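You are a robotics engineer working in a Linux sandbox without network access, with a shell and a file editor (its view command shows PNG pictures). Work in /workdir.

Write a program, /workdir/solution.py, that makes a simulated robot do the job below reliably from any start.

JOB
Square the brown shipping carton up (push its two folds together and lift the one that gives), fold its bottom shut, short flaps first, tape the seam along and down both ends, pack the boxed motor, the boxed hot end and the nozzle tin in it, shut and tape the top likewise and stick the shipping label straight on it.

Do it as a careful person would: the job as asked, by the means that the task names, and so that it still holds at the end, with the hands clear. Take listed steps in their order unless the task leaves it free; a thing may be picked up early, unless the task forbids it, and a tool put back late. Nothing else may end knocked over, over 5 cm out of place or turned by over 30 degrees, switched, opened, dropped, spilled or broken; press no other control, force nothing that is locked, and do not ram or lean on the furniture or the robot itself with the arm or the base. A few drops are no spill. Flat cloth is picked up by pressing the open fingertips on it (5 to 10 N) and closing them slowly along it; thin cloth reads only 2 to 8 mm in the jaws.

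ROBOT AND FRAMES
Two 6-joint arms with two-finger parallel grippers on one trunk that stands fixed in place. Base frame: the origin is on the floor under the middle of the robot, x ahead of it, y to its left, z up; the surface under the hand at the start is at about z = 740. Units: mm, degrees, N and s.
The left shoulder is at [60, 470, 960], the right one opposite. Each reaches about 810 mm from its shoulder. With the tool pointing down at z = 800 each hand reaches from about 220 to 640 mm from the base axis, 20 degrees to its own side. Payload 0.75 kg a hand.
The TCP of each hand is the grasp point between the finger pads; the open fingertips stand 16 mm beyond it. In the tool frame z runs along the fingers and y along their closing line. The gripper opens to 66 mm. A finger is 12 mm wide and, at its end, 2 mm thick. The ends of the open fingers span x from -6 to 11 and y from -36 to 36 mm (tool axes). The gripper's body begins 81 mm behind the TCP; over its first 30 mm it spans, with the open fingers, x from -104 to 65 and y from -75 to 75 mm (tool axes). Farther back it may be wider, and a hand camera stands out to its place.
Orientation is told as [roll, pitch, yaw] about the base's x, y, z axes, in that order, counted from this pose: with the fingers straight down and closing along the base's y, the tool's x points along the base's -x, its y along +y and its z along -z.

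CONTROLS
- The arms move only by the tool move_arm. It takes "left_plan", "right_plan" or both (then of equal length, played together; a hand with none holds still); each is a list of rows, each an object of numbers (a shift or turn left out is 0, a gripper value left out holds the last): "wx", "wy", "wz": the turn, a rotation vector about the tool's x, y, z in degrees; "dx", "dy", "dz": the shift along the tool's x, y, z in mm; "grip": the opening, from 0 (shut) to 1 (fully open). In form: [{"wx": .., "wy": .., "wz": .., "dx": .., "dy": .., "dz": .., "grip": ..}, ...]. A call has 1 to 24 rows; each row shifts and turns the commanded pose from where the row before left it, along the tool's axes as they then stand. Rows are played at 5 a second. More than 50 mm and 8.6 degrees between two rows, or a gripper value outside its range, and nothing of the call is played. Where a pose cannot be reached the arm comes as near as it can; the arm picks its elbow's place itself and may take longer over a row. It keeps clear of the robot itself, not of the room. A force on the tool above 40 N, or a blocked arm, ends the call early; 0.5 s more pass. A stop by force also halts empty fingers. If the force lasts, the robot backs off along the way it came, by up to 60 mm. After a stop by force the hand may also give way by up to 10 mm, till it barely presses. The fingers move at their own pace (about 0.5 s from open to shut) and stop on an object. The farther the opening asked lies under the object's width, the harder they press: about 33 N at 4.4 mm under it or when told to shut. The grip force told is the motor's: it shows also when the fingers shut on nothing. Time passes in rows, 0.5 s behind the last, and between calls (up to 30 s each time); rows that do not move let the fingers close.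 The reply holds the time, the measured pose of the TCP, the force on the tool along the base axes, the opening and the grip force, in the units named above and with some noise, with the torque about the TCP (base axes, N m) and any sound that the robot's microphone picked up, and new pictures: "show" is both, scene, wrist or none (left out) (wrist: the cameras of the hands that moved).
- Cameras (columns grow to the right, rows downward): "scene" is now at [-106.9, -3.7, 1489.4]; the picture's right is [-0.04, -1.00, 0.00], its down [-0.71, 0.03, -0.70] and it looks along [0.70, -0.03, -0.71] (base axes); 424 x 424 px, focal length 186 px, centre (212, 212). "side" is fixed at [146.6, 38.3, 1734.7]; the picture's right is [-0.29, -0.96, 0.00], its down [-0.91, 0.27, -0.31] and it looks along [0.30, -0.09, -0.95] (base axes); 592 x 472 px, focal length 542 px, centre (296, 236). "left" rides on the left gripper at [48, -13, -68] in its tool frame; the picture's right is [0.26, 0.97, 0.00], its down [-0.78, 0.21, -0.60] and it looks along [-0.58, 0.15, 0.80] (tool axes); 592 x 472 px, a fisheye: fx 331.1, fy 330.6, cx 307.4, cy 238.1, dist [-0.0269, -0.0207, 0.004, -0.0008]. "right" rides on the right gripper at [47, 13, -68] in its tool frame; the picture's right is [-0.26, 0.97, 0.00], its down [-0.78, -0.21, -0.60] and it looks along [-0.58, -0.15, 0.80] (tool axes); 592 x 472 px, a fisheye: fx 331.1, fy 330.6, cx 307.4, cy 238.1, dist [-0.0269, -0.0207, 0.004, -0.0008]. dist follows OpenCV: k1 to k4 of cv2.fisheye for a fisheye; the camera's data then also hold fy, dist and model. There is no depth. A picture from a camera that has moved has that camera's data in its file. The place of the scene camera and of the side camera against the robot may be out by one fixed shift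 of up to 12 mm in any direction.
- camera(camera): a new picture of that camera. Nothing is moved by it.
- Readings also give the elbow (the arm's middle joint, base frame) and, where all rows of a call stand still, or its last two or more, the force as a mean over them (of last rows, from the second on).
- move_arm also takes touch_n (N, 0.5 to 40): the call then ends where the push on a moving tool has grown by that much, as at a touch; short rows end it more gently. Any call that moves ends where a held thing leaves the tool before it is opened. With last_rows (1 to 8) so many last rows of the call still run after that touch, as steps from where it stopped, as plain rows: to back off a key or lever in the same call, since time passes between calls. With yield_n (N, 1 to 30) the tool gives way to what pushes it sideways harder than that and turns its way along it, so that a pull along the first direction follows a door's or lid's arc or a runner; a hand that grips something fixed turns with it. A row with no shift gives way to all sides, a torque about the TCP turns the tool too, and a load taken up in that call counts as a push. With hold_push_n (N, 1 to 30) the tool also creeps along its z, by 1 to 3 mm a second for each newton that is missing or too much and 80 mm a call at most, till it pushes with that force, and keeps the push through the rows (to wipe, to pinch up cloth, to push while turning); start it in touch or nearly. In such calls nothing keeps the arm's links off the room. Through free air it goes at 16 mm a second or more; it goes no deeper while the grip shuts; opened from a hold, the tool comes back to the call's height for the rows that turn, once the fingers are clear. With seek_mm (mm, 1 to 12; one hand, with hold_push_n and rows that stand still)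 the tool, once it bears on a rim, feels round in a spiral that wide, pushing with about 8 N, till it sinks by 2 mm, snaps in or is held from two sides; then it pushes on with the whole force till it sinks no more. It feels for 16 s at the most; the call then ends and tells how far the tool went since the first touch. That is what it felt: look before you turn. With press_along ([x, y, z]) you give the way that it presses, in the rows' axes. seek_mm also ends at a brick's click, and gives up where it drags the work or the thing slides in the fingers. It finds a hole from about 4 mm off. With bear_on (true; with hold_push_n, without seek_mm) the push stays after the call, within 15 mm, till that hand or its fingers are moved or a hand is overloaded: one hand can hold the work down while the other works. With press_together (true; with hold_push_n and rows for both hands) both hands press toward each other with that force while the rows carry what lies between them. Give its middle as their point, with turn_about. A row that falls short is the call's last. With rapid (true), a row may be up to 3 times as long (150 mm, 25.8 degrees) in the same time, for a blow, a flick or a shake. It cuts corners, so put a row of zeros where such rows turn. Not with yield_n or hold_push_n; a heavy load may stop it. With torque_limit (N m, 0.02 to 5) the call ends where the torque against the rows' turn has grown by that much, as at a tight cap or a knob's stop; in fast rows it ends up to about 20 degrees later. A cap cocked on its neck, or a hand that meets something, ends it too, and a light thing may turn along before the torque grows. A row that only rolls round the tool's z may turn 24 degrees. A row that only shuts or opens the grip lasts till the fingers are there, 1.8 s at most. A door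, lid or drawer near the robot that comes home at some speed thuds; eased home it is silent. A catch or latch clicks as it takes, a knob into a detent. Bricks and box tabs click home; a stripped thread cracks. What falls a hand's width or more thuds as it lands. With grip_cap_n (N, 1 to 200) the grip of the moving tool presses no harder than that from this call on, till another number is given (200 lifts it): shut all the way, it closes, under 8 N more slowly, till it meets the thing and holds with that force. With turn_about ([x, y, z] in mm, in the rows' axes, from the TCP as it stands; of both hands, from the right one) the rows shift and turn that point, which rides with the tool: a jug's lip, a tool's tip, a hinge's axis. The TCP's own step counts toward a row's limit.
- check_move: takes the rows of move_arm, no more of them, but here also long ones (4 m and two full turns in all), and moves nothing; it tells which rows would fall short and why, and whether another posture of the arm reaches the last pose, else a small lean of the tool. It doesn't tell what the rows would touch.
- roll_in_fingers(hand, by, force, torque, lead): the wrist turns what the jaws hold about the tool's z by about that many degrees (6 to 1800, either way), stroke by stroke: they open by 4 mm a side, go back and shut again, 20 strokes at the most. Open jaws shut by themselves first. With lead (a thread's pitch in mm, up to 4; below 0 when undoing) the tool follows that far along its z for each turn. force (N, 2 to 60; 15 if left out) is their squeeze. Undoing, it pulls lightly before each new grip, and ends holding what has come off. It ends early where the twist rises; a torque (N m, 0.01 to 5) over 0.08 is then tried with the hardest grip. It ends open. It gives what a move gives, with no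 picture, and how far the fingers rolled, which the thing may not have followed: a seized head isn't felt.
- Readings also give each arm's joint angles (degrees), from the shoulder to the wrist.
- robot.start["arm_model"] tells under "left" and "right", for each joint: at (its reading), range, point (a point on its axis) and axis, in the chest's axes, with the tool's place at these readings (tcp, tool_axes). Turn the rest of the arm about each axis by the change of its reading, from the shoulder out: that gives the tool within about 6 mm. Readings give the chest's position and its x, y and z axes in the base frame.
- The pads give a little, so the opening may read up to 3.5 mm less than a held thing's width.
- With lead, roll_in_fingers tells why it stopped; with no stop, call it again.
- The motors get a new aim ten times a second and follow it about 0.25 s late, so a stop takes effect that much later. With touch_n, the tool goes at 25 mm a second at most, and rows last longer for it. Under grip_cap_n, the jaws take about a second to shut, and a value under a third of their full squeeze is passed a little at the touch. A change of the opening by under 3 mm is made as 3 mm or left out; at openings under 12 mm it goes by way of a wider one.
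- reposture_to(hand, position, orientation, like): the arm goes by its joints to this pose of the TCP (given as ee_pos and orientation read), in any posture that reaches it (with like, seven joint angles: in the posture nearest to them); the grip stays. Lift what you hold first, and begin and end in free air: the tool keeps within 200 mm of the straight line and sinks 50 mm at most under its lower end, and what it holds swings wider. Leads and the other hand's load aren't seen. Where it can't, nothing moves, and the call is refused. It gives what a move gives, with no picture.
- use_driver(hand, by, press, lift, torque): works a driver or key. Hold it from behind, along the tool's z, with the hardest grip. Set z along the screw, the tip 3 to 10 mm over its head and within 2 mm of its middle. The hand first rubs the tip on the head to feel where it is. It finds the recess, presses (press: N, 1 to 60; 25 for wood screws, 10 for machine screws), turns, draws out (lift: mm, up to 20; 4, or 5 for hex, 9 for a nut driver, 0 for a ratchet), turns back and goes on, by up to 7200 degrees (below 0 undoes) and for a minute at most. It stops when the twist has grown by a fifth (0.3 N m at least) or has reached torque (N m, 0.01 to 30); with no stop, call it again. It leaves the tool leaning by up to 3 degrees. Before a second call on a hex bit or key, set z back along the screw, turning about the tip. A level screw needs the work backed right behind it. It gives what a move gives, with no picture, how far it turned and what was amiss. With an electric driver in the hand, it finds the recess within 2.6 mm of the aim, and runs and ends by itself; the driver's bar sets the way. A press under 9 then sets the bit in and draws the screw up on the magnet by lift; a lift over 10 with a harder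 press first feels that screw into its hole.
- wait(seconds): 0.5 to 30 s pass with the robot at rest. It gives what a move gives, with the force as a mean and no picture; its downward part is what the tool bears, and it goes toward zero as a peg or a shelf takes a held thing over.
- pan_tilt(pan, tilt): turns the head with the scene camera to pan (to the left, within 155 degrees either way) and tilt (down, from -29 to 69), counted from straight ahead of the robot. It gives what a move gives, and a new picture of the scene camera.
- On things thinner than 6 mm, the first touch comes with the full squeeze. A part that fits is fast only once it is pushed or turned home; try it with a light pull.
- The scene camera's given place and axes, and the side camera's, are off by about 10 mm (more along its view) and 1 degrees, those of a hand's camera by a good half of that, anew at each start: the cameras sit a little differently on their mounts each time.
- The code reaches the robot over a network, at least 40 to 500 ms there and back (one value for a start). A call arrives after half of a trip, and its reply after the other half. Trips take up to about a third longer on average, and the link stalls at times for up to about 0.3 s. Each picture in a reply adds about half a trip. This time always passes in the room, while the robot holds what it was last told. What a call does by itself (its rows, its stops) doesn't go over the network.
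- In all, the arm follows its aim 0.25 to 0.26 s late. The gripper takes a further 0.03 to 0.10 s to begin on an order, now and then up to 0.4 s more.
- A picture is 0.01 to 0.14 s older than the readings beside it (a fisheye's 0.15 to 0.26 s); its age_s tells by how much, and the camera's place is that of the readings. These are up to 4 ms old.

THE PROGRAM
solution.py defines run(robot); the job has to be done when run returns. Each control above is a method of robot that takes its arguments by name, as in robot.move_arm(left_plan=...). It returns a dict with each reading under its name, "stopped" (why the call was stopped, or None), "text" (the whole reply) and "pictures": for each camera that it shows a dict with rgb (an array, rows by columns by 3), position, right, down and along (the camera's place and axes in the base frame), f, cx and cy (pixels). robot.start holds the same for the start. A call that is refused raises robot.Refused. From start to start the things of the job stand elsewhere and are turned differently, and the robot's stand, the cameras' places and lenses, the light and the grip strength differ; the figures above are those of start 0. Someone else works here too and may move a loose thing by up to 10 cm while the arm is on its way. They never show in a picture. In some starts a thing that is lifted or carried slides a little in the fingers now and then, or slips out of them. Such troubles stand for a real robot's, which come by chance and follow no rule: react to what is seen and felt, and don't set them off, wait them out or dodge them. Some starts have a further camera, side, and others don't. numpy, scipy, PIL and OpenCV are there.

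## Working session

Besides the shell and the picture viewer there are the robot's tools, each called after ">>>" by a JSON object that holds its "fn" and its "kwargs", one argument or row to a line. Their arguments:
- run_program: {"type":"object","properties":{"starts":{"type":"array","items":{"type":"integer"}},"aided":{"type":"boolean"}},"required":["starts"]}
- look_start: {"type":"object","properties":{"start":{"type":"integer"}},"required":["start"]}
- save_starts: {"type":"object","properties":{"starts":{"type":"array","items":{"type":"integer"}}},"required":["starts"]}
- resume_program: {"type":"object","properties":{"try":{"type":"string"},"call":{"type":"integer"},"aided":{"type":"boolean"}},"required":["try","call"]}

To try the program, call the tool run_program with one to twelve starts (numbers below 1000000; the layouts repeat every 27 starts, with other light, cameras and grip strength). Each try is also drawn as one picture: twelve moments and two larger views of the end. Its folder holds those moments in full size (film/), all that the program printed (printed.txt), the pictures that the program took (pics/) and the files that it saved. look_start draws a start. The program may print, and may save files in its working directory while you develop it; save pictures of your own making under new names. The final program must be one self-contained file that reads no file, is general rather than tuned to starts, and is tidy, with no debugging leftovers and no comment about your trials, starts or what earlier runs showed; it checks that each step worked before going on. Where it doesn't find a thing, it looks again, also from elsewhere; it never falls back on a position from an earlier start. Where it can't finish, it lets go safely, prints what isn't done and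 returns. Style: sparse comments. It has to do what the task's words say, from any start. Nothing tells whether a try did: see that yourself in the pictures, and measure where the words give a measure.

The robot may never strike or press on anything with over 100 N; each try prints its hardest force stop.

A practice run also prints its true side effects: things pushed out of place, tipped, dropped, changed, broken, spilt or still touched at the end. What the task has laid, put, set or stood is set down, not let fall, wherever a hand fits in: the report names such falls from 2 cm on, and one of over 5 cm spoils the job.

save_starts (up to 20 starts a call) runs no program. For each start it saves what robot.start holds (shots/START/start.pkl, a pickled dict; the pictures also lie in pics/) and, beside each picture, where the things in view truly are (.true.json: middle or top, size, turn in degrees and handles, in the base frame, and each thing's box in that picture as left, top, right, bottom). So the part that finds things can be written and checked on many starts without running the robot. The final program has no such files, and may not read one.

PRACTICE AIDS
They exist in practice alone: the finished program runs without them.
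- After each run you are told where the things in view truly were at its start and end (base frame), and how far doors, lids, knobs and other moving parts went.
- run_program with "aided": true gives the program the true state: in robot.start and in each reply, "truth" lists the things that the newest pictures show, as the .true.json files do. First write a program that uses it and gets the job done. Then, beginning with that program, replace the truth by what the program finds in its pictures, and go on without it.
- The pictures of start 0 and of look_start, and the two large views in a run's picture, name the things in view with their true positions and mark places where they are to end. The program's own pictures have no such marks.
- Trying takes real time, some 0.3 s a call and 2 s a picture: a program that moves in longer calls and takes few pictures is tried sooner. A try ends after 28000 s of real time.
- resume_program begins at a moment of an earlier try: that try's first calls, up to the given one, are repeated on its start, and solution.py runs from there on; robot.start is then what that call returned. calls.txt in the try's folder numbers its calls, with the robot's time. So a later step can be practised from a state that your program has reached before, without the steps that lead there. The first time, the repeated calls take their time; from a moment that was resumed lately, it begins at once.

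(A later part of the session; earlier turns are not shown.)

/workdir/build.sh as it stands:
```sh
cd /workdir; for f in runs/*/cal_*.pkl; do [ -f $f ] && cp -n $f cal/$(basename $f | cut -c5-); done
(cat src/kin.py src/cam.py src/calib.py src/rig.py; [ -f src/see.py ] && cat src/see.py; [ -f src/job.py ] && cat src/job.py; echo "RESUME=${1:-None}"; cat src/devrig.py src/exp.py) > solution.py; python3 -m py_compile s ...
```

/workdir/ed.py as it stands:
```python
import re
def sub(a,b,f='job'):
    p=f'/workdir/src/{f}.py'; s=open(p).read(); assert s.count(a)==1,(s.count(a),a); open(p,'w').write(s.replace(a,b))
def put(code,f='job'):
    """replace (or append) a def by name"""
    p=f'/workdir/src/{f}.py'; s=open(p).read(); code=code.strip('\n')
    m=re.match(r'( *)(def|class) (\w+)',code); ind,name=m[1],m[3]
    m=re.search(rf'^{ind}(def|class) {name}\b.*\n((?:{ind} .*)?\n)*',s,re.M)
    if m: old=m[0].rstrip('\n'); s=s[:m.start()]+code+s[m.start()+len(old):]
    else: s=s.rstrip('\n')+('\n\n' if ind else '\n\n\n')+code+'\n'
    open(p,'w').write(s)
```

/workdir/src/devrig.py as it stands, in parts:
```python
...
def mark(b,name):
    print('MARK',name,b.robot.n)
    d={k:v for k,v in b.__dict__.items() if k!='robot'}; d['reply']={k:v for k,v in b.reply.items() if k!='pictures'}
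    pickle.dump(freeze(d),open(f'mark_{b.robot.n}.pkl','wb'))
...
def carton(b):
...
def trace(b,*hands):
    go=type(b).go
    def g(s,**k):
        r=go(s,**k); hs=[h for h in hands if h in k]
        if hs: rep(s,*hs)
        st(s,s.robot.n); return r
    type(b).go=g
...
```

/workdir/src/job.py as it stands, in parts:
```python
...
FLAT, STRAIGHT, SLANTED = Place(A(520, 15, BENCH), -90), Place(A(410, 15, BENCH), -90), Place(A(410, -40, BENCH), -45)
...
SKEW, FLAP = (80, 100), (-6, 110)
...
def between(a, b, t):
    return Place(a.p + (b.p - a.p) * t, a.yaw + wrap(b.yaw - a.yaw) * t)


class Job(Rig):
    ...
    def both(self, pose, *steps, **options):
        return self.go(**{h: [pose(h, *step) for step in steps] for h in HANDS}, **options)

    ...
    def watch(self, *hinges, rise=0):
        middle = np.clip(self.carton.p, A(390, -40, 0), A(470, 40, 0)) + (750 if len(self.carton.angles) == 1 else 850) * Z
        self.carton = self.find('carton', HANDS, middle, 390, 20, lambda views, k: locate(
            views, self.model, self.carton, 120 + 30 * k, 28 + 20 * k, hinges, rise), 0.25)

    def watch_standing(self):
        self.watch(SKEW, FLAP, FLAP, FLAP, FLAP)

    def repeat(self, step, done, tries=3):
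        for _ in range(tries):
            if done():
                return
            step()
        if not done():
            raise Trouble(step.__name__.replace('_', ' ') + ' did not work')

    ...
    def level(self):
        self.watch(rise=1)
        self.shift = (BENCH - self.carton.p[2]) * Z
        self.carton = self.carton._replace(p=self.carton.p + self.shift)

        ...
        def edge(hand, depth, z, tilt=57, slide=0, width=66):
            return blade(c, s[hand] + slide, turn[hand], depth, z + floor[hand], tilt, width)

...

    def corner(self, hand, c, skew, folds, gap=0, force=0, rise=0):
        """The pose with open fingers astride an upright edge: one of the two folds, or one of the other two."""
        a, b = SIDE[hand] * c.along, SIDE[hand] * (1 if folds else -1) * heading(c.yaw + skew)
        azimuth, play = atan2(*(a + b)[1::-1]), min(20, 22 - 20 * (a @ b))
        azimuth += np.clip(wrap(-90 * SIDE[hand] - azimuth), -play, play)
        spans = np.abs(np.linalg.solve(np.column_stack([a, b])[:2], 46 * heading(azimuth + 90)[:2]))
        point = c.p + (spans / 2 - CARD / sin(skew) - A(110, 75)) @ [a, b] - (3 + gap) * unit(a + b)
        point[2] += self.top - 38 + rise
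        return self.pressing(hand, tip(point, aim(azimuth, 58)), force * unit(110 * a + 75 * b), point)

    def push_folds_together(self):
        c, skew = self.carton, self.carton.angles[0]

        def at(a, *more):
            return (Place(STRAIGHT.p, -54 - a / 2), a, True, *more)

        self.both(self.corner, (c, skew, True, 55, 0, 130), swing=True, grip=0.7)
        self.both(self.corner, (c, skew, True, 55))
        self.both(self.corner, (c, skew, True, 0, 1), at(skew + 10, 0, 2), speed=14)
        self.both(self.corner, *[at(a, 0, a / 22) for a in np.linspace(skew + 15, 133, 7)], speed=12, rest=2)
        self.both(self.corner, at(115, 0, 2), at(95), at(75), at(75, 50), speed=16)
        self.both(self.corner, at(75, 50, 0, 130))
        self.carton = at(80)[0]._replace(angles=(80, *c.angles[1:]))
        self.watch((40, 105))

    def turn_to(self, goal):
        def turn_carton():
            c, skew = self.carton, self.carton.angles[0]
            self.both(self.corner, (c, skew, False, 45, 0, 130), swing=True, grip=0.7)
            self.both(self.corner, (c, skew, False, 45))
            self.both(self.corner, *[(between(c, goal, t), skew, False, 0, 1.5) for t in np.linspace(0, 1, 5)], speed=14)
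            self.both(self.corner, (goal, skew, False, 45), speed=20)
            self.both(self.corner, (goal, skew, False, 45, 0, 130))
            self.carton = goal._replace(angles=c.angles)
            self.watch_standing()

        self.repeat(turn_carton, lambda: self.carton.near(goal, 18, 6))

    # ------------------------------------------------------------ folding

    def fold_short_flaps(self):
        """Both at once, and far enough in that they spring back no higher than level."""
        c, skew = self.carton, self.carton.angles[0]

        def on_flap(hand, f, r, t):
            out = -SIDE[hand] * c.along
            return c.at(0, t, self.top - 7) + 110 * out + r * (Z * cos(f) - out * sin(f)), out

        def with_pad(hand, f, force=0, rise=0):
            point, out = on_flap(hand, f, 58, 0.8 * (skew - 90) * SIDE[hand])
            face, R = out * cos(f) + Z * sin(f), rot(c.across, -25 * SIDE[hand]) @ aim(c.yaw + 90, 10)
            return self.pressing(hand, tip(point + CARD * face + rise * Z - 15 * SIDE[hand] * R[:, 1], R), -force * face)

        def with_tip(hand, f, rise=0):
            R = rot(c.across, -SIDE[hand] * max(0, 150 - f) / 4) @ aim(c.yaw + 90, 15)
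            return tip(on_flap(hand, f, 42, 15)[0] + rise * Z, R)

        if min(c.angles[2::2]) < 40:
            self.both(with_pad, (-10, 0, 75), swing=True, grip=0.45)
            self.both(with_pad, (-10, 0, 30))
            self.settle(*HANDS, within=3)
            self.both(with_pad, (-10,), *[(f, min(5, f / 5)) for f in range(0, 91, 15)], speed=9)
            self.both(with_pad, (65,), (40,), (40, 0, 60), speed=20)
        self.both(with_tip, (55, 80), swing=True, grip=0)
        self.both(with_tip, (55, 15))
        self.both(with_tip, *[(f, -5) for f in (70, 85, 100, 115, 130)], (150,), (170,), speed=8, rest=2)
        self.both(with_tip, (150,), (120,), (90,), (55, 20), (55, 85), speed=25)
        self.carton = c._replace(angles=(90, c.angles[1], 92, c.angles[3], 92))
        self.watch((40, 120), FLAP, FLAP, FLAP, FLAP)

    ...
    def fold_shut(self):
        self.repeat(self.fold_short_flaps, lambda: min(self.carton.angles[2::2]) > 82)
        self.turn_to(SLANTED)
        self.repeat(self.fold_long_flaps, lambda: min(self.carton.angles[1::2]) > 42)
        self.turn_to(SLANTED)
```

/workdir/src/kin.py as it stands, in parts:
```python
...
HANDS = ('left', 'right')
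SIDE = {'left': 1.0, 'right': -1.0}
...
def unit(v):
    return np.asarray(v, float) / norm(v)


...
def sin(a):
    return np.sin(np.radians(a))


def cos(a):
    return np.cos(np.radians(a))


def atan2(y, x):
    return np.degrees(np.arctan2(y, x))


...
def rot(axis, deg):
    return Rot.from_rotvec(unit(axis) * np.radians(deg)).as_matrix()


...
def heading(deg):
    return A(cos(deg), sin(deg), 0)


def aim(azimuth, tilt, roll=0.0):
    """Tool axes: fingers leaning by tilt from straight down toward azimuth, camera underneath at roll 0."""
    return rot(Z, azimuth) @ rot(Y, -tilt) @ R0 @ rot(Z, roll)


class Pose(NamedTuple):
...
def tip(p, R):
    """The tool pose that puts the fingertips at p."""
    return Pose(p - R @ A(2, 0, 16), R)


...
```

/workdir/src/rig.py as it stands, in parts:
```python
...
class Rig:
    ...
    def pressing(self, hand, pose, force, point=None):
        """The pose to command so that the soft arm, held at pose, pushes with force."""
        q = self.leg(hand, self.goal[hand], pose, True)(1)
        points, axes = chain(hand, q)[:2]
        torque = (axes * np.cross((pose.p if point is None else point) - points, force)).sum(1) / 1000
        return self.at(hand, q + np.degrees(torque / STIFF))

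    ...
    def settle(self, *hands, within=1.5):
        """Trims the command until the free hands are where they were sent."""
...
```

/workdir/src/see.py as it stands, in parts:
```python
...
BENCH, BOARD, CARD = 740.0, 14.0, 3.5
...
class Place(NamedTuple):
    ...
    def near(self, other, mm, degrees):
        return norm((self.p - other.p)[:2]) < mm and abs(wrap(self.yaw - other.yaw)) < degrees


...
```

>>> {"fn": "resume_program", "kwargs": {
  "try": "077_start0",
  "call": 54,
  "aided": true
}}

```text
start 0: the program crashed; ended at 127 s after 18 calls; force stops 0; side effects: none; picture: runs/079_start0/film.png
truly, at the start (base frame, mm): brown shipping carton middle [442.0, 99.0, 742.0], turned -83.0 degrees; boxed motor middle [524.0, 314.0, 775.0], turned -95.0 degrees; brown shipping carton inside top [398.0, 94.0, 818.0], turned -83.0 degrees; boxed hot end middle [433.0, 330.0, 769.0], turned -104.0 degrees; nozzle tin middle [344.0, 342.0, 766.0], turned -100.0 degrees; shipping label middle [396.0, -428.0, 829.0], turned -93.0 degrees; brown shipping carton back bottom flap middle [373.0, -61.0, 751.0], turned to 0.0 degrees (shut 90.0, open 0.0); brown shipping carton back wall middle [461.0, -50.0, 751.0], turned to 178.0 degrees (shut 90.0, open 0.0); brown shipping carton front bottom flap middle [354.0, 88.0, 742.0], turned to 0.0 degrees (shut 90.0, open 0.0); brown shipping carton left bottom flap middle [354.0, 123.0, 748.0], turned to 0.0 degrees (shut 90.0, open 0.0); brown shipping carton back top flap middle [550.0, -38.0, 751.0], turned to 0.0 degrees (shut 90.0, open 0.0); red tape gun middle [466.0, -283.0, 783.0], turned -1.0 degrees; order board middle [435.0, 330.0, 747.0], turned -100.0 degrees; brown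 shipping carton left wall middle [438.0, 134.0, 748.0], turned to 2.0 degrees (shut 90.0, open 0.0); brown shipping carton front top flap middle [531.0, 110.0, 742.0], turned to 0.0 degrees (shut 90.0, open 0.0); brown shipping carton left top flap middle [522.0, 145.0, 748.0], turned to 0.0 degrees (shut 90.0, open 0.0)
truly, at the end (base frame, mm): brown shipping carton middle [356.0, 70.0, 866.0], turned -78.0 degrees; boxed motor middle [524.0, 314.0, 775.0], turned -95.0 degrees; brown shipping carton inside top [431.0, 86.0, 911.0], turned -78.0 degrees; boxed hot end middle [433.0, 330.0, 769.0], turned -104.0 degrees; nozzle tin middle [344.0, 342.0, 766.0], turned -100.0 degrees; shipping label middle [396.0, -428.0, 829.0], turned -93.0 degrees; brown shipping carton front bottom flap middle [355.0, 70.0, 955.0], turned to -1.0 degrees (shut 90.0, open 0.0); brown shipping carton left bottom flap middle [387.0, 124.0, 951.0], turned to 0.6 degrees (shut 90.0, open 0.0); brown shipping carton right bottom flap middle [431.0, -93.0, 951.0], turned to 1.1 degrees (shut 90.0, open 0.0); brown shipping carton left wall middle [387.0, 124.0, 866.0], turned to 30.8 degrees (shut 90.0, open 0.0); brown shipping carton back bottom flap middle [462.0, -39.0, 955.0], turned to -0.3 degrees (shut 90.0, open 0.0); brown shipping carton right wall middle [430.0, -93.0, 866.0], turned to 30.8 degrees (shut 90.0, open 0.0); brown shipping carton back wall middle [462.0, -39.0, 866.0], turned to 149.2 degrees (shut 90.0, open 0.0); brown shipping carton left top flap middle [387.0, 125.0, 782.0], turned to -1.3 degrees (shut 90.0, open 0.0); brown shipping carton front top flap middle [355.0, 70.0, 778.0], turned to -0.6 degrees (shut 90.0, open 0.0); brown shipping carton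 right top flap middle [431.0, -93.0, 782.0], turned to 0.5 degrees (shut 90.0, open 0.0)
truly, parts that move: brown shipping carton back bottom flap turns from 90 (shut) to 0 (open) degrees: 0 at the start, -0.4 to 0.5 on the way, -0.3 at the end; brown shipping carton back wall turns from 90 (shut) to 0 (open) degrees: 178 at the start, 134.1 to 178 on the way, 149.2 at the end; brown shipping carton front bottom flap turns from 90 (shut) to 0 (open) degrees: 0 at the start, -2.5 to 0 on the way, -1 at the end; brown shipping carton left bottom flap turns from 90 (shut) to 0 (open) degrees: 0 at the start, 0 to 2.6 on the way, 0.6 at the end; brown shipping carton back top flap turns from 90 (shut) to 0 (open) degrees: 0 at the start, 0 to 0.1 on the way, 0 at the end; brown shipping carton left wall turns from 90 (shut) to 0 (open) degrees: 2 at the start, 2 to 45.9 on the way, 30.8 at the end; brown shipping carton front top flap turns from 90 (shut) to 0 (open) degrees: 0 at the start, -0.6 to 1.3 on the way, -0.6 at the end; brown shipping carton left top flap turns from 90 (shut) to 0 (open) degrees: 0 at the start, -1.3 to 0 on the way, -1.3 at the end
t[319 184 896] e[-4 -1 4][-1 -1 -1] F[6 -5 -5] q[31 2 144 116 37 -145] w45.2
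#59 r at[497 -152 898] e[0 3 7][0 -1 1] F[-12 -2 1] q[18 43 73 60 78 -114] w45.8
 T 59  a=31 c[409 15 866] l-78/-0 hz-1.00
#60 l at[322 186 1026] e[-2 1 5][-1 -1 0] F[0 -1 -5] q[31 -18 132 70 35 -89] w45.2
#60 r at[493 -153 1026] e[-4 2 4][0 -0 1] F[1 1 -4] q[18 34 63 58 88 -97] w45.8
 T 60  a=31 c[409 15 866] l-78/-0 hz-1.00
#61 l at[302 174 1102] e[-3 2 5][-0 -1 0] F[-4 5 -4] q[51 -9 93 0 75 -2] w66.1
#61 r at[309 -142 1100] e[-1 3 3][0 -1 1] F[7 7 3] q[53 -3 87 0 76 -2] w65.8
 T 61  a=31 c[409 15 866] l-78/-0 hz-1.00
#64 SEE upside_ [429 67 740] -77 [72 0 0 0 0] m0.18 T   a=31 c[409 15 866] l-78/-0 hz-1.00
#65 l at[317 214 1132] e[-4 2 5][-0 -1 0] F[1 -2 -4] q[45 -12 90 0 81 -2] w66.1
#65 r at[339 -96 1131] e[-3 0 5][0 -1 0] F[-6 -8 -6] q[53 9 65 0 85 -2] w65.8
 T 65  a=31 c[409 16 866] l-78/-0 hz-1.00
#68 SEE upside_ [539 -25 740] -76 [83 0 0 0 0] m0.18 T   a=31 c[409 16 866] l-78/-0 hz-1.00
#69 l at[292 132 1141] e[-6 2 5][-0 -1 0] F[-2 4 -1] q[56 -2 77 -0 84 -1] w66.1
#69 r at[284 -193 1141] e[-3 -0 5][0 -1 1] F[4 5 3] q[51 -12 89 1 83 -3] w65.8
 T 69  a=31 c[409 15 866] l-78/-0 hz-1.00
#72 SEE upside_ [280 44 740] -76 [96 0 0 0 0] m0.19 T   a=31 c[409 15 866] l-78/-0 hz-1.00
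MARK end 72
Traceback (most recent call last):
  File "solution.py", line 1004, in run
    try: exp(b)
         ~~~^^^
  File "solution.py", line 1010, in exp
    b.repeat(b.push_folds_together,lambda:b.carton.angles[0]>72,1); mark(b,'square')
    ~~~~~~~~^^^^^^^^^^^^^^^^^^^^^^^^^^^^^^^^^^^^^^^^^^^^^^^^^^^^^^
  File "solution.py", line 738, in repeat
    step()
    ~~~~^^
  File "solution.py", line 846, in push_folds_together
    self.watch((40, 105))
    ~~~~~~~~~~^^^^^^^^^^^
  File "solution.py", line 728, in watch
    self.carton = self.find('carton', HANDS, middle, 390, 20, lambda views, k: locate(
                  ~~~~~~~~~^^^^^^^^^^^^^^^^^^^^^^^^^^^^^^^^^^^^^^^^^^^^^^^^^^^^^^^^^^^
  File "solution.py", line 724, in find
    raise Trouble(f'the {what} was not found')
<run_path>.Trouble: the carton was not found
```

```bash
cd /workdir && head -16 runs/079_start0/printed.txt; ls runs/079_start0/film; python3 - <<'E'
from PIL import Image
import glob
fs=sorted(glob.glob('/workdir/runs/079_start0/film/*'))
print(Image.open(fs[0]).size)
E
```

```text
#55 l at[292 171 1018] e[-0 3 -3][0 0 0] F[6 -4 1] q[38 -20 135 68 30 -85] w46.1
#55 r at[436 -197 1021] e[1 -1 -1][-0 0 0] F[-10 -2 -2] q[15 20 87 58 84 -106] w46.1
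 T 55  a=46 c[366 -17 866] l-87/-0 hz-1.00
#56 l at[290 171 893] e[-2 2 1][0 0 -0] F[1 -1 4] q[38 0 147 123 34 -147] w46.1
#56 r at[436 -196 890] e[1 -0 -2][-0 0 -0] F[2 -0 2] q[15 31 96 62 74 -124] w46.1
 T 56  a=46 c[366 -17 866] l-87/-0 hz-1.00
#57 l at[340 143 890] e[-2 2 -3][0 0 -0] F[6 -4 -6] q[40 7 137 132 29 -149] w46.1
#57 r at[470 -105 891] e[1 -1 -1][-0 1 0] F[-12 -4 2] q[24 46 67 59 81 -111] w46.1
 T 57  a=41 c[407 14 866] l-77/0 hz-1.00
STOP 58 stopped in row 15 (right hand): the arm was blocked; the commanded pose is 
#58 l at[402 123 891] e[0 0 0][0 0 0] F[4 -2 -1] q[32 18 120 101 36 -128] w45.5
#58 r at[453 -123 890] e[0 0 0][0 0 0] F[-7 -2 1] q[23 34 91 68 63 -117] w45.2
 T 58 fb=-2 lb=3 rb=2 a=29 c[431 -6 868] l-89/0 hz-1.00
#59 l at[319 184 896] e[-4 -1 4][-1 -1 -1] F[6 -5 -5] q[31 2 144 116 37 -145] w45.2
#59 r at[497 -152 898] e[0 3 7][0 -1 1] F[-12 -2 1] q[18 43 73 60 78 -114] w45.8
 T 59  a=31 c[409 15 866] l-78/-0 hz-1.00
00_94s.png
01_94s.png
02_102s.png
03_102s.png
04_109s.png
05_114s.png
06_120s.png
07_121s.png
08_127s.png
09_127s.png
10_127s.png
11_127s.png
(640, 400)
```

View /workdir/runs/079_start0/film.png

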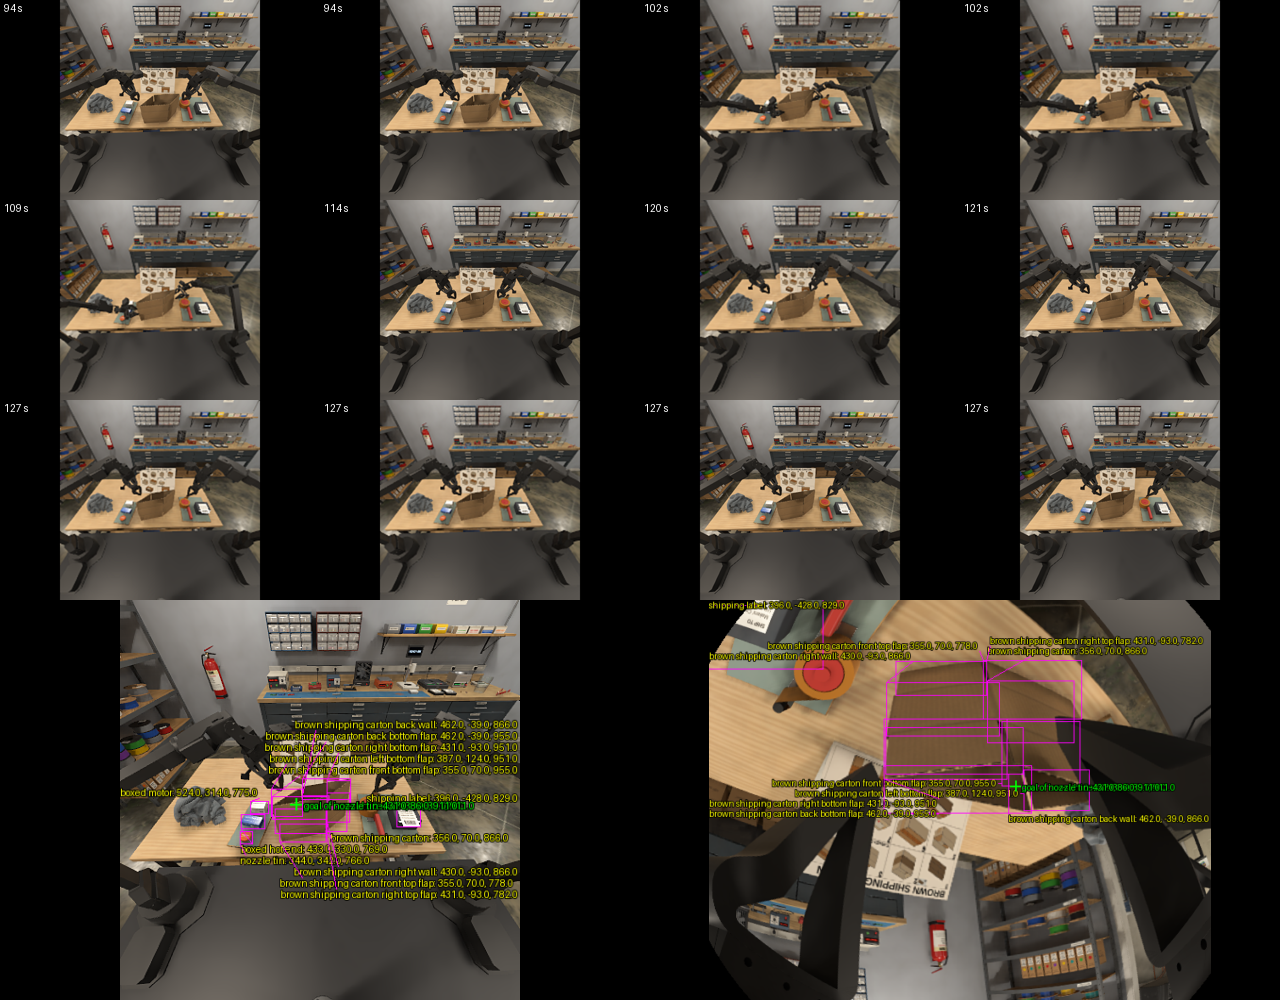

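```bash
cd /workdir && cat > /tmp/e.py <<'E'
from ed import *
import re
s=open('src/job.py').read()
i,j=s.index('    def corner('),s.index('    # ------------------------------------------------------------ folding')
s=s[:i]+'''    def push_folds_together(self):
        """Holds the long flaps next to the two folds and pushes them on past square, since the card springs back."""
        def pinch(hand, c, skew, force=0, rise=0):
            arm = -SIDE[hand] * (62 * c.along + 76.5 * heading(c.yaw + skew))
            pose = Pose(c.p + arm + (243 + rise) * Z, aim(c.yaw + 90 - 90 * SIDE[hand], 28))
            return self.pressing(hand, pose, -force * unit(arm))

        c, skew = self.carton, self.carton.angles[0]
        self.both(pinch, (c, skew, 0, 60), swing=True, grip=0.5)
        self.both(pinch, (c, skew), speed=15)
        self.both(pinch, (c, skew), grip=0, rest=2)
        self.both(pinch, *[(STRAIGHT, a, a / 24) for a in np.linspace(skew + 25, 137, 5)], speed=14, rest=2)
        self.both(pinch, (STRAIGHT, 110, 2), (STRAIGHT, 82), speed=16)
        self.both(pinch, (STRAIGHT, 82), grip=0.5, rest=1)
        self.both(pinch, (STRAIGHT, 82, 0, 60))
        self.carton = STRAIGHT._replace(angles=(80, *c.angles[1:]))
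        self.watch((25, 105))

    def turn_to(self, goal):
        def astride(hand, c, gap=0, force=0, rise=0):
            """Open fingers on either side of an upright edge."""
            inward = SIDE[hand] * heading(c.yaw - 45)
            point = c.at(-97 * SIDE[hand], 62 * SIDE[hand], self.top - 38 + rise) - (3 + gap) * inward
            return self.pressing(hand, tip(point, aim(atan2(inward[1], inward[0]), 58)), force * inward, point)

        def turn_carton():
            c = self.carton
            self.both(astride, (c, 50, 0, 130), swing=True, grip=0.7)
            self.both(astride, (c, 50))
            self.both(astride, *[(between(c, goal, t), 0, 1.5) for t in np.linspace(0, 1, 5)], speed=14)
            self.both(astride, (goal, 50), speed=20)
            self.both(astride, (goal, 50, 0, 130))
            self.carton = goal._replace(angles=c.angles)
            self.watch_standing()

        self.repeat(turn_carton, lambda: self.carton.near(goal, 18, 6))

'''+s[j:]
open('src/job.py','w').write(s)
E
PYTHONPATH=. python3 /tmp/e.py
cat > src/exp.py <<'E'
def exp(b):
    trace(b)
    b.repeat(b.push_folds_together,lambda:b.carton.angles[0]>72,1); mark(b,'square')
    b.fold_shut()
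E
sh build.sh "('077_start0',54)"; python3 dry.py
```

```text
Traceback (most recent call last):
  File "/workdir/dry.py", line 26, in <module>
    S.run(Fake()); print('dry ok')
    ~~~~~^^^^^^^^
  File "/workdir/solution.py", line 1003, in run
    try: exp(b)
         ~~~^^^
  File "/workdir/solution.py", line 1010, in exp
    b.fold_shut()
    ~~~~~~~~~~~^^
  File "/workdir/solution.py", line 909, in fold_shut
    self.turn_to(SLANTED)
    ~~~~~~~~~~~~^^^^^^^^^
  File "/workdir/solution.py", line 858, in turn_to
    self.repeat(turn_carton, lambda: self.carton.near(goal, 18, 6))
    ~~~~~~~~~~~^^^^^^^^^^^^^^^^^^^^^^^^^^^^^^^^^^^^^^^^^^^^^^^^^^^^
  File "/workdir/solution.py", line 738, in repeat
    step()
    ~~~~^^
  File "/workdir/solution.py", line 850, in turn_carton
    self.both(astride, (c, 50, 0, 130), swing=True, grip=0.7)
    ~~~~~~~~~^^^^^^^^^^^^^^^^^^^^^^^^^^^^^^^^^^^^^^^^^^^^^^^^
  File "/workdir/solution.py", line 715, in both
    return self.go(**{h: [pose(h, *step) for step in steps] for h in HANDS}, **options)
                          ~~~~^^^^^^^^^^
  File "/workdir/solution.py", line 846, in astride
    return self.pressing(hand, tip(point, aim(atan2(inward[1], inward[0]), 58)), force * inward, point)
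           ~~~~~~~~~~~~~^^^^^^^^^^^^^^^^^^^^^^^^^^^^^^^^^^^^^^^^^^^^^^^^^^^^^^^^^^^^^^^^^^^^^^^^^^^^^^^
  File "/workdir/solution.py", line 400, in pressing
    q = self.leg(hand, self.goal[hand], pose, True)(1)
        ~~~~~~~~^^^^^^^^^^^^^^^^^^^^^^^^^^^^^^^^^^^
  File "/workdir/solution.py", line 392, in leg
    q1 = reach(pose)
  File "/workdir/solution.py", line 388, in reach
    raise Trouble(f'the {hand} hand cannot reach {target.p.round()}')
solution.Trouble: the left hand cannot reach [ 518.  158. 1022.]
```

```bash
cd /workdir && cat > /tmp/e.py <<'E'
from ed import *
sub('''            inward = SIDE[hand] * heading(c.yaw - 45)
            point = c.at(-97 * SIDE[hand], 62 * SIDE[hand], self.top - 38 + rise) - (3 + gap) * inward
            return self.pressing(hand, tip(point, aim(atan2(inward[1], inward[0]), 58)), force * inward, point)
''','''            k, askew = SIDE[hand], np.clip(-45 - c.yaw, -20, 20)
            inward = k * heading(c.yaw - 40)
            point = c.at(k * (23 * cos(45 + askew) - 113.5), k * (78.5 - 23 * sin(45 + askew)), self.top - 38 + rise)
            pose = tip(point - (3 + gap) * inward, aim(c.yaw + askew + 45 - 90 * k, 58))
            return self.pressing(hand, pose, force * inward, point)
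''')
sub("[(STRAIGHT, a, a / 24) for a in np.linspace(skew + 25, 137, 5)]","[(between(c, SLANTED, min(1, (a - skew) / 50)), a, a / 24) for a in np.linspace(skew + 15, 137, 6)]")
sub("(STRAIGHT, 110, 2), (STRAIGHT, 82)","(SLANTED, 110, 2), (SLANTED, 82)")
sub("(STRAIGHT, 82), grip","(SLANTED, 82), grip")
sub("(STRAIGHT, 82, 0, 60)","(SLANTED, 82, 0, 60)")
sub("STRAIGHT._replace(angles=(80","SLANTED._replace(angles=(80")
E
PYTHONPATH=. python3 /tmp/e.py
cat > src/exp.py <<'E'
def exp(b):
    trace(b)
    b.repeat(b.push_folds_together,lambda:b.carton.angles[0]>72,1); mark(b,'square')
    b.fold_shut()
    b.turn_to(STRAIGHT)
    b.model=upright; b.carton=SLANTED._replace(angles=(90,0,0,0,0)); b.fold_shut()
E
sh build.sh "('077_start0',54)"; python3 dry.py; python3 dry.py fold_short | cut -c1-100
```

```text
Traceback (most recent call last):
  File "/workdir/dry.py", line 26, in <module>
    S.run(Fake()); print('dry ok')
    ~~~~~^^^^^^^^
  File "/workdir/solution.py", line 1005, in run
    try: exp(b)
         ~~~^^^
  File "/workdir/solution.py", line 1011, in exp
    b.repeat(b.push_folds_together,lambda:b.carton.angles[0]>72,1); mark(b,'square')
    ~~~~~~~~^^^^^^^^^^^^^^^^^^^^^^^^^^^^^^^^^^^^^^^^^^^^^^^^^^^^^^
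  File "/workdir/solution.py", line 738, in repeat
    step()
    ~~~~^^
  File "/workdir/solution.py", line 834, in push_folds_together
    self.both(pinch, *[(between(c, SLANTED, min(1, (a - skew) / 50)), a, a / 24) for a in np.linspace(skew + 15, 137, 6)], speed=14, rest=2)
    ~~~~~~~~~^^^^^^^^^^^^^^^^^^^^^^^^^^^^^^^^^^^^^^^^^^^^^^^^^^^^^^^^^^^^^^^^^^^^^^^^^^^^^^^^^^^^^^^^^^^^^^^^^^^^^^^^^^^^^^^^^^^^^^^^^^^^^^^
  File "/workdir/solution.py", line 715, in both
    return self.go(**{h: [pose(h, *step) for step in steps] for h in HANDS}, **options)
                          ~~~~^^^^^^^^^^
  File "/workdir/solution.py", line 828, in pinch
    return self.pressing(hand, pose, -force * unit(arm))
           ~~~~~~~~~~~~~^^^^^^^^^^^^^^^^^^^^^^^^^^^^^^^^
  File "/workdir/solution.py", line 400, in pressing
    q = self.leg(hand, self.goal[hand], pose, True)(1)
        ~~~~~~~~^^^^^^^^^^^^^^^^^^^^^^^^^^^^^^^^^^^
  File "/workdir/solution.py", line 392, in leg
    q1 = reach(pose)
  File "/workdir/solution.py", line 388, in reach
    raise Trouble(f'the {hand} hand cannot reach {target.p.round()}')
solution.Trouble: the right hand cannot reach [496. -66. 983.]
Traceback (most recent call last):
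  File "/workdir/dry.py", line 26, in <module>
    S.run(Fake()); print('dry ok')
    ~~~~~^^^^^^^^
  File "/workdir/solution.py", line 1005, in run
    try: exp(b)
         ~~~^^^
  File "/workdir/solution.py", line 1011, in exp
    b.repeat(b.push_folds_together,lambda:b.carton.angles[0]>72,1); mark(b,'square')
    ~~~~~~~~^^^^^^^^^^^^^^^^^^^^^^^^^^^^^^^^^^^^^^^^^^^^^^^^^^^^^^
  File "/workdir/solution.py", line 738, in repeat
    step()
    ~~~~^^
  File "/workdir/solution.py", line 834, in push_folds_together
    self.both(pinch, *[(between(c, SLANTED, min(1, (a - skew) / 50)), a, a / 24) for a in np.linspace(skew + 15, 137, 6)], speed=14, rest=2)
    ~~~~~~~~~^^^^^^^^^^^^^^^^^^^^^^^^^^^^^^^^^^^^^^^^^^^^^^^^^^^^^^^^^^^^^^^^^^^^^^^^^^^^^^^^^^^^^^^^^^^^^^^^^^^^^^^^^^^^^^^^^^^^^^^^^^^^^^^
  File "/workdir/solution.py", line 715, in both
    return self.go(**{h: [pose(h, *step) for step in steps] for h in HANDS}, **options)
                          ~~~~^^^^^^^^^^
  File "/workdir/solution.py", line 828, in pinch
    return self.pressing(hand, pose, -force * unit(arm))
           ~~~~~~~~~~~~~^^^^^^^^^^^^^^^^^^^^^^^^^^^^^^^^
  File "/workdir/solution.py", line 400, in pressing
    q = self.leg(hand, self.goal[hand], pose, True)(1)
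        ~~~~~~~~^^^^^^^^^^^^^^^^^^^^^^^^^^^^^^^^^^^
  File "/workdir/solution.py", line 392, in leg
    q1 = reach(pose)
  File "/workdir/solution.py", line 388, in reach
    raise Trouble(f'the {hand} hand cannot reach {target.p.round()}')
solution.Trouble: the right hand cannot reach [496. -66. 983.]
```

```bash
cd /workdir && cat > /tmp/e.py <<'E'
from ed import *
sub("[(between(c, SLANTED, min(1, (a - skew) / 50)), a, a / 24) for a in np.linspace(skew + 15, 137, 6)]","[(STRAIGHT, a, a / 24) for a in np.linspace(skew + 25, 137, 5)]")
sub("(SLANTED, 110, 2), (SLANTED, 82)","(STRAIGHT, 110, 2), (STRAIGHT, 82)")
sub("(SLANTED, 82), grip","(STRAIGHT, 82), grip")
sub("(SLANTED, 82, 0, 60)","(STRAIGHT, 82, 0, 60)")
sub("SLANTED._replace(angles=(80","STRAIGHT._replace(angles=(80")
sub("""    try: exp(b)
""","""    try: exp(b)
    except Exception as e:
        import traceback; print('FAIL',repr(e),[f'{f.name}:{f.lineno}' for f in traceback.extract_tb(e.__traceback__)][1:])
""",'devrig')
E
PYTHONPATH=. python3 /tmp/e.py
sh build.sh "('077_start0',54)"; python3 dry.py
cat > src/exp.py <<'E'
def exp(b):
    trace(b)
    b.repeat(b.push_folds_together,lambda:b.carton.angles[0]>72,1); mark(b,'square')
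    b.fold_shut()
E
sh build.sh "('077_start0',54)"
```

```text
dry ok
```

>>> {"fn": "resume_program", "kwargs": {
  "try": "077_start0",
  "call": 54,
  "aided": true
}}

```text
start 0: the program ran to its end; ended at 252 s after 66 calls; force stops 0; side effects: none; picture: runs/080_start0/film.png
truly, at the start (base frame, mm): brown shipping carton middle [442.0, 99.0, 742.0], turned -83.0 degrees; boxed motor middle [524.0, 314.0, 775.0], turned -95.0 degrees; brown shipping carton inside top [398.0, 94.0, 818.0], turned -83.0 degrees; boxed hot end middle [433.0, 330.0, 769.0], turned -104.0 degrees; nozzle tin middle [344.0, 342.0, 766.0], turned -100.0 degrees; shipping label middle [396.0, -428.0, 829.0], turned -93.0 degrees; brown shipping carton back bottom flap middle [373.0, -61.0, 751.0], turned to 0.0 degrees (shut 90.0, open 0.0); brown shipping carton back wall middle [461.0, -50.0, 751.0], turned to 178.0 degrees (shut 90.0, open 0.0); brown shipping carton front bottom flap middle [354.0, 88.0, 742.0], turned to 0.0 degrees (shut 90.0, open 0.0); brown shipping carton left bottom flap middle [354.0, 123.0, 748.0], turned to 0.0 degrees (shut 90.0, open 0.0); brown shipping carton back top flap middle [550.0, -38.0, 751.0], turned to 0.0 degrees (shut 90.0, open 0.0); red tape gun middle [466.0, -283.0, 783.0], turned -1.0 degrees; order board middle [435.0, 330.0, 747.0], turned -100.0 degrees; brown shipping carton left wall middle [438.0, 134.0, 748.0], turned to 2.0 degrees (shut 90.0, open 0.0); brown shipping carton front top flap middle [531.0, 110.0, 742.0], turned to 0.0 degrees (shut 90.0, open 0.0); brown shipping carton left top flap middle [522.0, 145.0, 748.0], turned to 0.0 degrees (shut 90.0, open 0.0)
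truly, at the end (base frame, mm): brown shipping carton middle [351.0, -103.0, 866.0], turned -42.0 degrees; boxed motor middle [524.0, 314.0, 775.0], turned -95.0 degrees; brown shipping carton inside top [402.0, -45.0, 911.0], turned -42.0 degrees; boxed hot end middle [433.0, 330.0, 769.0], turned -104.0 degrees; nozzle tin middle [344.0, 342.0, 766.0], turned -100.0 degrees; shipping label middle [396.0, -428.0, 829.0], turned -93.0 degrees; brown shipping carton front bottom flap middle [370.0, -81.0, 943.0], turned to 48.1 degrees (shut 90.0, open 0.0); brown shipping carton left bottom flap middle [349.0, 0.0, 914.0], turned to 88.7 degrees (shut 90.0, open 0.0); brown shipping carton back bottom flap middle [441.0, -11.0, 946.0], turned to 41.9 degrees (shut 90.0, open 0.0); brown shipping carton left wall middle [321.0, 27.0, 866.0], turned to 87.4 degrees (shut 90.0, open 0.0); brown shipping carton right bottom flap middle [460.0, -96.0, 914.0], turned to 88.5 degrees (shut 90.0, open 0.0); brown shipping carton back wall middle [458.0, 8.0, 866.0], turned to 92.6 degrees (shut 90.0, open 0.0); brown shipping carton right wall middle [488.0, -122.0, 866.0], turned to 87.4 degrees (shut 90.0, open 0.0); brown shipping carton left top flap middle [321.0, 28.0, 782.0], turned to -1.3 degrees (shut 90.0, open 0.0); brown shipping carton front top flap middle [351.0, -102.0, 778.0], turned to 1.0 degrees (shut 90.0, open 0.0); brown shipping carton back top flap middle [458.0, 7.0, 778.0], turned to 0.6 degrees (shut 90.0, open 0.0)
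truly, parts that move: brown shipping carton back bottom flap turns from 90 (shut) to 0 (open) degrees: 0 at the start, -1.1 to 80.3 on the way, 41.9 at the end; brown shipping carton back wall turns from 90 (shut) to 0 (open) degrees: 178 at the start, 45 to 178 on the way, 92.6 at the end; brown shipping carton front bottom flap turns from 90 (shut) to 0 (open) degrees: 0 at the start, -1 to 90.3 on the way, 48.1 at the end; brown shipping carton left bottom flap turns from 90 (shut) to 0 (open) degrees: 0 at the start, -0.3 to 155.7 on the way, 88.7 at the end; brown shipping carton back top flap turns from 90 (shut) to 0 (open) degrees: 0 at the start, -1 to 1.6 on the way, 0.6 at the end; brown shipping carton left wall turns from 90 (shut) to 0 (open) degrees: 2 at the start, 2 to 135 on the way, 87.4 at the end; brown shipping carton front top flap turns from 90 (shut) to 0 (open) degrees: 0 at the start, 0 to 1.9 on the way, 1 at the end; brown shipping carton left top flap turns from 90 (shut) to 0 (open) degrees: 0 at the start, -1.3 to 0 on the way, -1.3 at the end
 m0.32 T   a=86 c[410 11 866] l-91/0 hz-1.00
MARK square 65
 T 66  a=86 c[410 12 866] l-91/-0 hz-1.00
 T 67  a=86 c[410 12 866] l-91/-0 hz-1.00
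 T 71 lb=90 rb=91 a=87 c[408 12 866] l-92/-0 hz-1.00
 T 72 lb=44 rb=45 a=87 c[411 13 866] l-92/-0 hz-1.00
 T 73 lb=44 rb=45 a=87 c[411 13 866] l-92/-0 hz-1.00
 T 74 lb=45 rb=47 a=87 c[411 13 866] l-92/-0 hz-1.00
 T 75 lb=156 rb=153 a=86 c[406 11 866] l-92/0 hz-1.00
 T 76 lb=94 rb=95 a=87 c[408 13 866] l-93/-0 hz-1.00
 T 77 lb=94 rb=95 a=87 c[408 13 866] l-93/0 hz-1.00
#80 SEE upside_ [408 17 740] -92 [87 -4 98 0 98] m0.32 T  lb=94 rb=95 a=87 c[408 13 866] l-93/0 hz-1.00
 T 81 lb=94 rb=95 a=87 c[408 13 866] l-93/0 hz-1.00
 T 82 lb=94 rb=95 a=87 c[408 13 866] l-93/-0 hz-1.00
 T 83 lb=93 rb=93 a=87 c[407 -43 866] l-44/-0 hz-1.00
 T 84 lb=83 rb=82 a=87 c[407 -43 866] l-44/-0 hz-1.00
 T 85 lb=83 rb=82 a=87 c[407 -43 866] l-44/-0 hz-1.00
 T 86 lb=83 rb=82 a=87 c[407 -43 866] l-44/-0 hz-1.00
#89 SEE upside_ [406 -38 740] -43 [88 -3 86 0 87] m0.37 T  lb=83 rb=82 a=87 c[407 -43 866] l-44/-0 hz-1.00
 T 91 lb=83 rb=82 a=87 c[407 -43 866] l-44/0 hz-1.00
 T 92 lb=83 rb=82 a=87 c[407 -43 866] l-44/0 hz-1.00
 T 94 bb=4 fb=40 lb=88 rb=84 a=88 c[353 -96 866] l-36/-0 hz-1.00
 T 95 bb=5 fb=32 ft=2 lb=88 rb=84 a=88 c[355 -93 866] l-36/0 hz-1.00
 T 97 bb=5 fb=32 ft=2 lb=88 rb=84 a=88 c[355 -93 866] l-36/-0 hz-1.00
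#100 SEE upside_ [354 -88 740] -36 [89 33 88 6 92] m0.35 T  bb=5 fb=32 ft=2 lb=88 rb=84 a=88 c[355 -93 866] l-36/-0 hz-1.00
 T 102 bb=5 fb=32 ft=2 lb=88 rb=84 a=88 c[355 -93 866] l-36/0 hz-1.00
 T 103 bb=5 fb=32 ft=2 lb=88 rb=84 a=88 c[355 -93 866] l-36/-0 hz-1.00
 T 105 bb=80 fb=90 ft=2 lb=90 rb=90 a=89 c[348 -99 866] l-36/0 hz-1.00
 T 106 bb=42 fb=48 ft=2 lb=88 rb=88 a=88 c[339 -104 866] l-32/0 hz-1.00
 T 108 bb=42 fb=48 ft=2 lb=88 rb=88 a=88 c[339 -104 866] l-32/0 hz-1.00
#111 SEE upside_ [339 -100 740] -32 [89 51 88 44 93] m0.38 T  bb=42 fb=48 ft=2 lb=88 rb=88 a=88 c[339 -104 866] l-32/0 hz-1.00
 T 112 bb=42 fb=48 lb=88 rb=88 a=88 c[339 -104 866] l-32/-0 hz-1.00
 T 113 bb=42 fb=48 lb=88 rb=88 a=88 c[339 -104 866] l-32/-0 hz-1.00
 T 114 bb=42 fb=48 lb=89 rb=88 a=87 c[405 -48 866] l-42/-0 hz-1.00
 T 115 bb=42 fb=48 lb=89 rb=88 a=87 c[405 -47 866] l-42/0 hz-1.00
 T 116 bb=42 fb=48 lb=89 rb=88 a=87 c[405 -47 866] l-42/0 hz-1.00
 T 117 bb=42 fb=48 lb=89 rb=88 a=87 c[405 -47 866] l-42/-0 hz-1.00
#120 SEE upside_ [402 -43 740] -41 [89 52 91 42 92] m0.40 T  bb=42 fb=48 lb=89 rb=88 a=87 c[405 -47 866] l-42/-0 hz-1.00
MARK end 120
```

```bash
cd /workdir
cat > /tmp/e.py <<'E'
from ed import *
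s=open('src/job.py').read()
i=s.index('    def fold_short_flaps(')
s=s[:i]+'''    def bend_in(self, hinge, out, lean, force, end):
        """Bends two opposite flaps in at once, each with the pad of the outer finger."""
        def with_pad(hand, f, push=0, rise=0):
            face, R = out[hand] * cos(f) + Z * sin(f), rot(np.cross(Z, out[hand]), 25) @ lean[hand]
            point = hinge[hand] + 58 * (Z * cos(f) - out[hand] * sin(f)) + CARD * face + rise * Z
            return self.pressing(hand, tip(point - 15 * np.sign(out[hand] @ R[:, 1]) * R[:, 1], R), -push * face)

        self.both(with_pad, (-10, 0, 75), swing=True, grip=0.45)
        self.both(with_pad, (-10, 0, 30))
        self.settle(*HANDS, within=3)
        self.both(with_pad, (-10,), *[(f, min(force, f / 5)) for f in np.linspace(0, end, 7)], speed=9, rest=1)
        self.both(with_pad, (65,), (40,), (40, 0, 60), speed=20)

    def fold_short_flaps(self):
        """Folds them so far in that they spring back no higher than about level."""
        def with_tip(hand, f, rise=0):
            R = rot(c.across, -SIDE[hand] * max(0, 150 - f) / 4) @ aim(c.yaw + 90, 15)
            return tip(hinge[hand] + 15 * c.across + 42 * (Z * cos(f) - out[hand] * sin(f)) + rise * Z, R)

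        c = self.carton
        out = {h: -SIDE[h] * c.along for h in HANDS}
        hinge = {h: c.at(-110 * SIDE[h], 0.8 * (c.angles[0] - 90) * SIDE[h], self.top - 7) for h in HANDS}
        if min(c.angles[2::2]) < 35:
            self.bend_in(hinge, out, {h: aim(c.yaw + 90, 10) for h in HANDS}, 5, 90)
        self.both(with_tip, (55, 80), swing=True, grip=0)
        self.both(with_tip, (55, 15))
        self.both(with_tip, *[(f, -5) for f in (70, 85, 100, 115, 130)], (150,), (170,), speed=8, rest=2)
        self.both(with_tip, (150,), (120,), (90,), (55, 20), (55, 85), speed=25)
        self.carton = c._replace(angles=(90, c.angles[1], 92, c.angles[3], 92))
        self.watch((40, 120), FLAP, FLAP, FLAP, FLAP)

    def fold_long_flaps(self):
        self.turn_to(SLANTED)
        c = self.carton
        self.bend_in({h: c.at(-11 * SIDE[h], 75 * SIDE[h], self.top - CARD) for h in HANDS}, {h: SIDE[h] * c.across for h in HANDS},
                     {h: aim(c.yaw + 90 - 90 * SIDE[h], 30) for h in HANDS}, 9, 90)
        self.carton = c._replace(angles=(c.angles[0], 50, c.angles[2], 50, c.angles[4]))
        self.watch_standing()

    def fold_shut(self):
        self.repeat(self.fold_short_flaps, lambda: min(self.carton.angles[2::2]) > 79)
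        self.repeat(self.fold_long_flaps, lambda: min(self.carton.angles[1::2]) > 40)
        self.turn_to(SLANTED)
'''
open('src/job.py','w').write(s)
E
PYTHONPATH=. python3 /tmp/e.py
cat > src/exp.py <<'E'
def exp(b):
    b.fold_short_flaps(); b.turn_to(SLANTED); mark(b,'short')
    trace(b,*HANDS)
    b.fold_shut()
E
cp src/exp.py /tmp/exp.py; echo "    b.model=upright; b.carton=SLANTED._replace(angles=(90,0,0,0,0)); b.fold_shut()" >> src/exp.py
sh build.sh "('080_start0',65)"; python3 dry.py; cp /tmp/exp.py src/exp.py; sh build.sh "('080_start0',65)"; cat src/exp_gun.py; ls runs/06[4-8]_start0/*.py 2>/dev/null
```

```text
dry ok
GT,GX,DEEP=42,48,12
def held(P,G,t=GT):
    R=G@aim(0,t,180); return Pose(P-G@A(242-GX,-26,0)+DEEP*R[:,2],R)
def gunframe(d,n):
    gx=-Z*cos(n)+d*sin(n); gy=-Z*sin(n)-d*cos(n); return np.column_stack([gx,gy,np.cross(gx,gy)])
def exp(b):
    b.look('scene')
    b.go(**{h:b.aimed(h)+95*Z for h in HANDS}); b.park(*HANDS,grip=.72); b.look('scene')
    g=truth(b).get('red tape gun',dict(yaw=-1,handles=[[372,-298,783]])); G=rot(Z,g['yaw']); P=A(*g['handles'][0])+G@A(242,-26,0)
    take=held(P,G)
    b.go(right=take+130*Z,swing=True); b.go(right=take+30*Z); b.settle('right'); b.go(right=take,speed=10); b.settle('right'); rep(b,'right'); gunstate(b)
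    b.grip('right',0); rep(b,'right'); gunstate(b)
    b.go(right=take+40*Z,speed=8); rep(b,'right'); gunstate(b)
    b.go(right=take+280*Z,speed=20); rep(b,'right'); gunstate(b)
    c,l,w,h,a=carton(b); az=atan2(l[1],l[0]); l=heading(az); w=np.cross(Z,l); c[2]=919.5; d=-l
    b.go(right=held(c-230*d-20*Z,gunframe(d,0),50.5),swing=True,speed=25); rep(b,'right'); gunstate(b)
    mark(b,'gun')
    hold=tip(c+50*d,aim(az,35))
    b.go(left=hold+90*Z,swing=True); b.go(left=hold+50*Z); b.settle('left'); logq(b)
    for z in (30,15,0,-10,-20,-30):
        b.go(left=hold+z*Z,speed=6); rep(b,'left'); st(b,z); logq(b)
    b.go(right=held(c-150*d-55*Z,gunframe(d,0),50.5),speed=15); b.settle('right'); rep(b,'right'); gunstate(b)
    b.look('left'); b.look('side'); b.look('right'); b.look('scene')
runs/064_start0/solution.py
runs/065_start0/solution.py
runs/066_start0/solution.py
runs/067_start0/solution.py
runs/068_start0/solution.py
```

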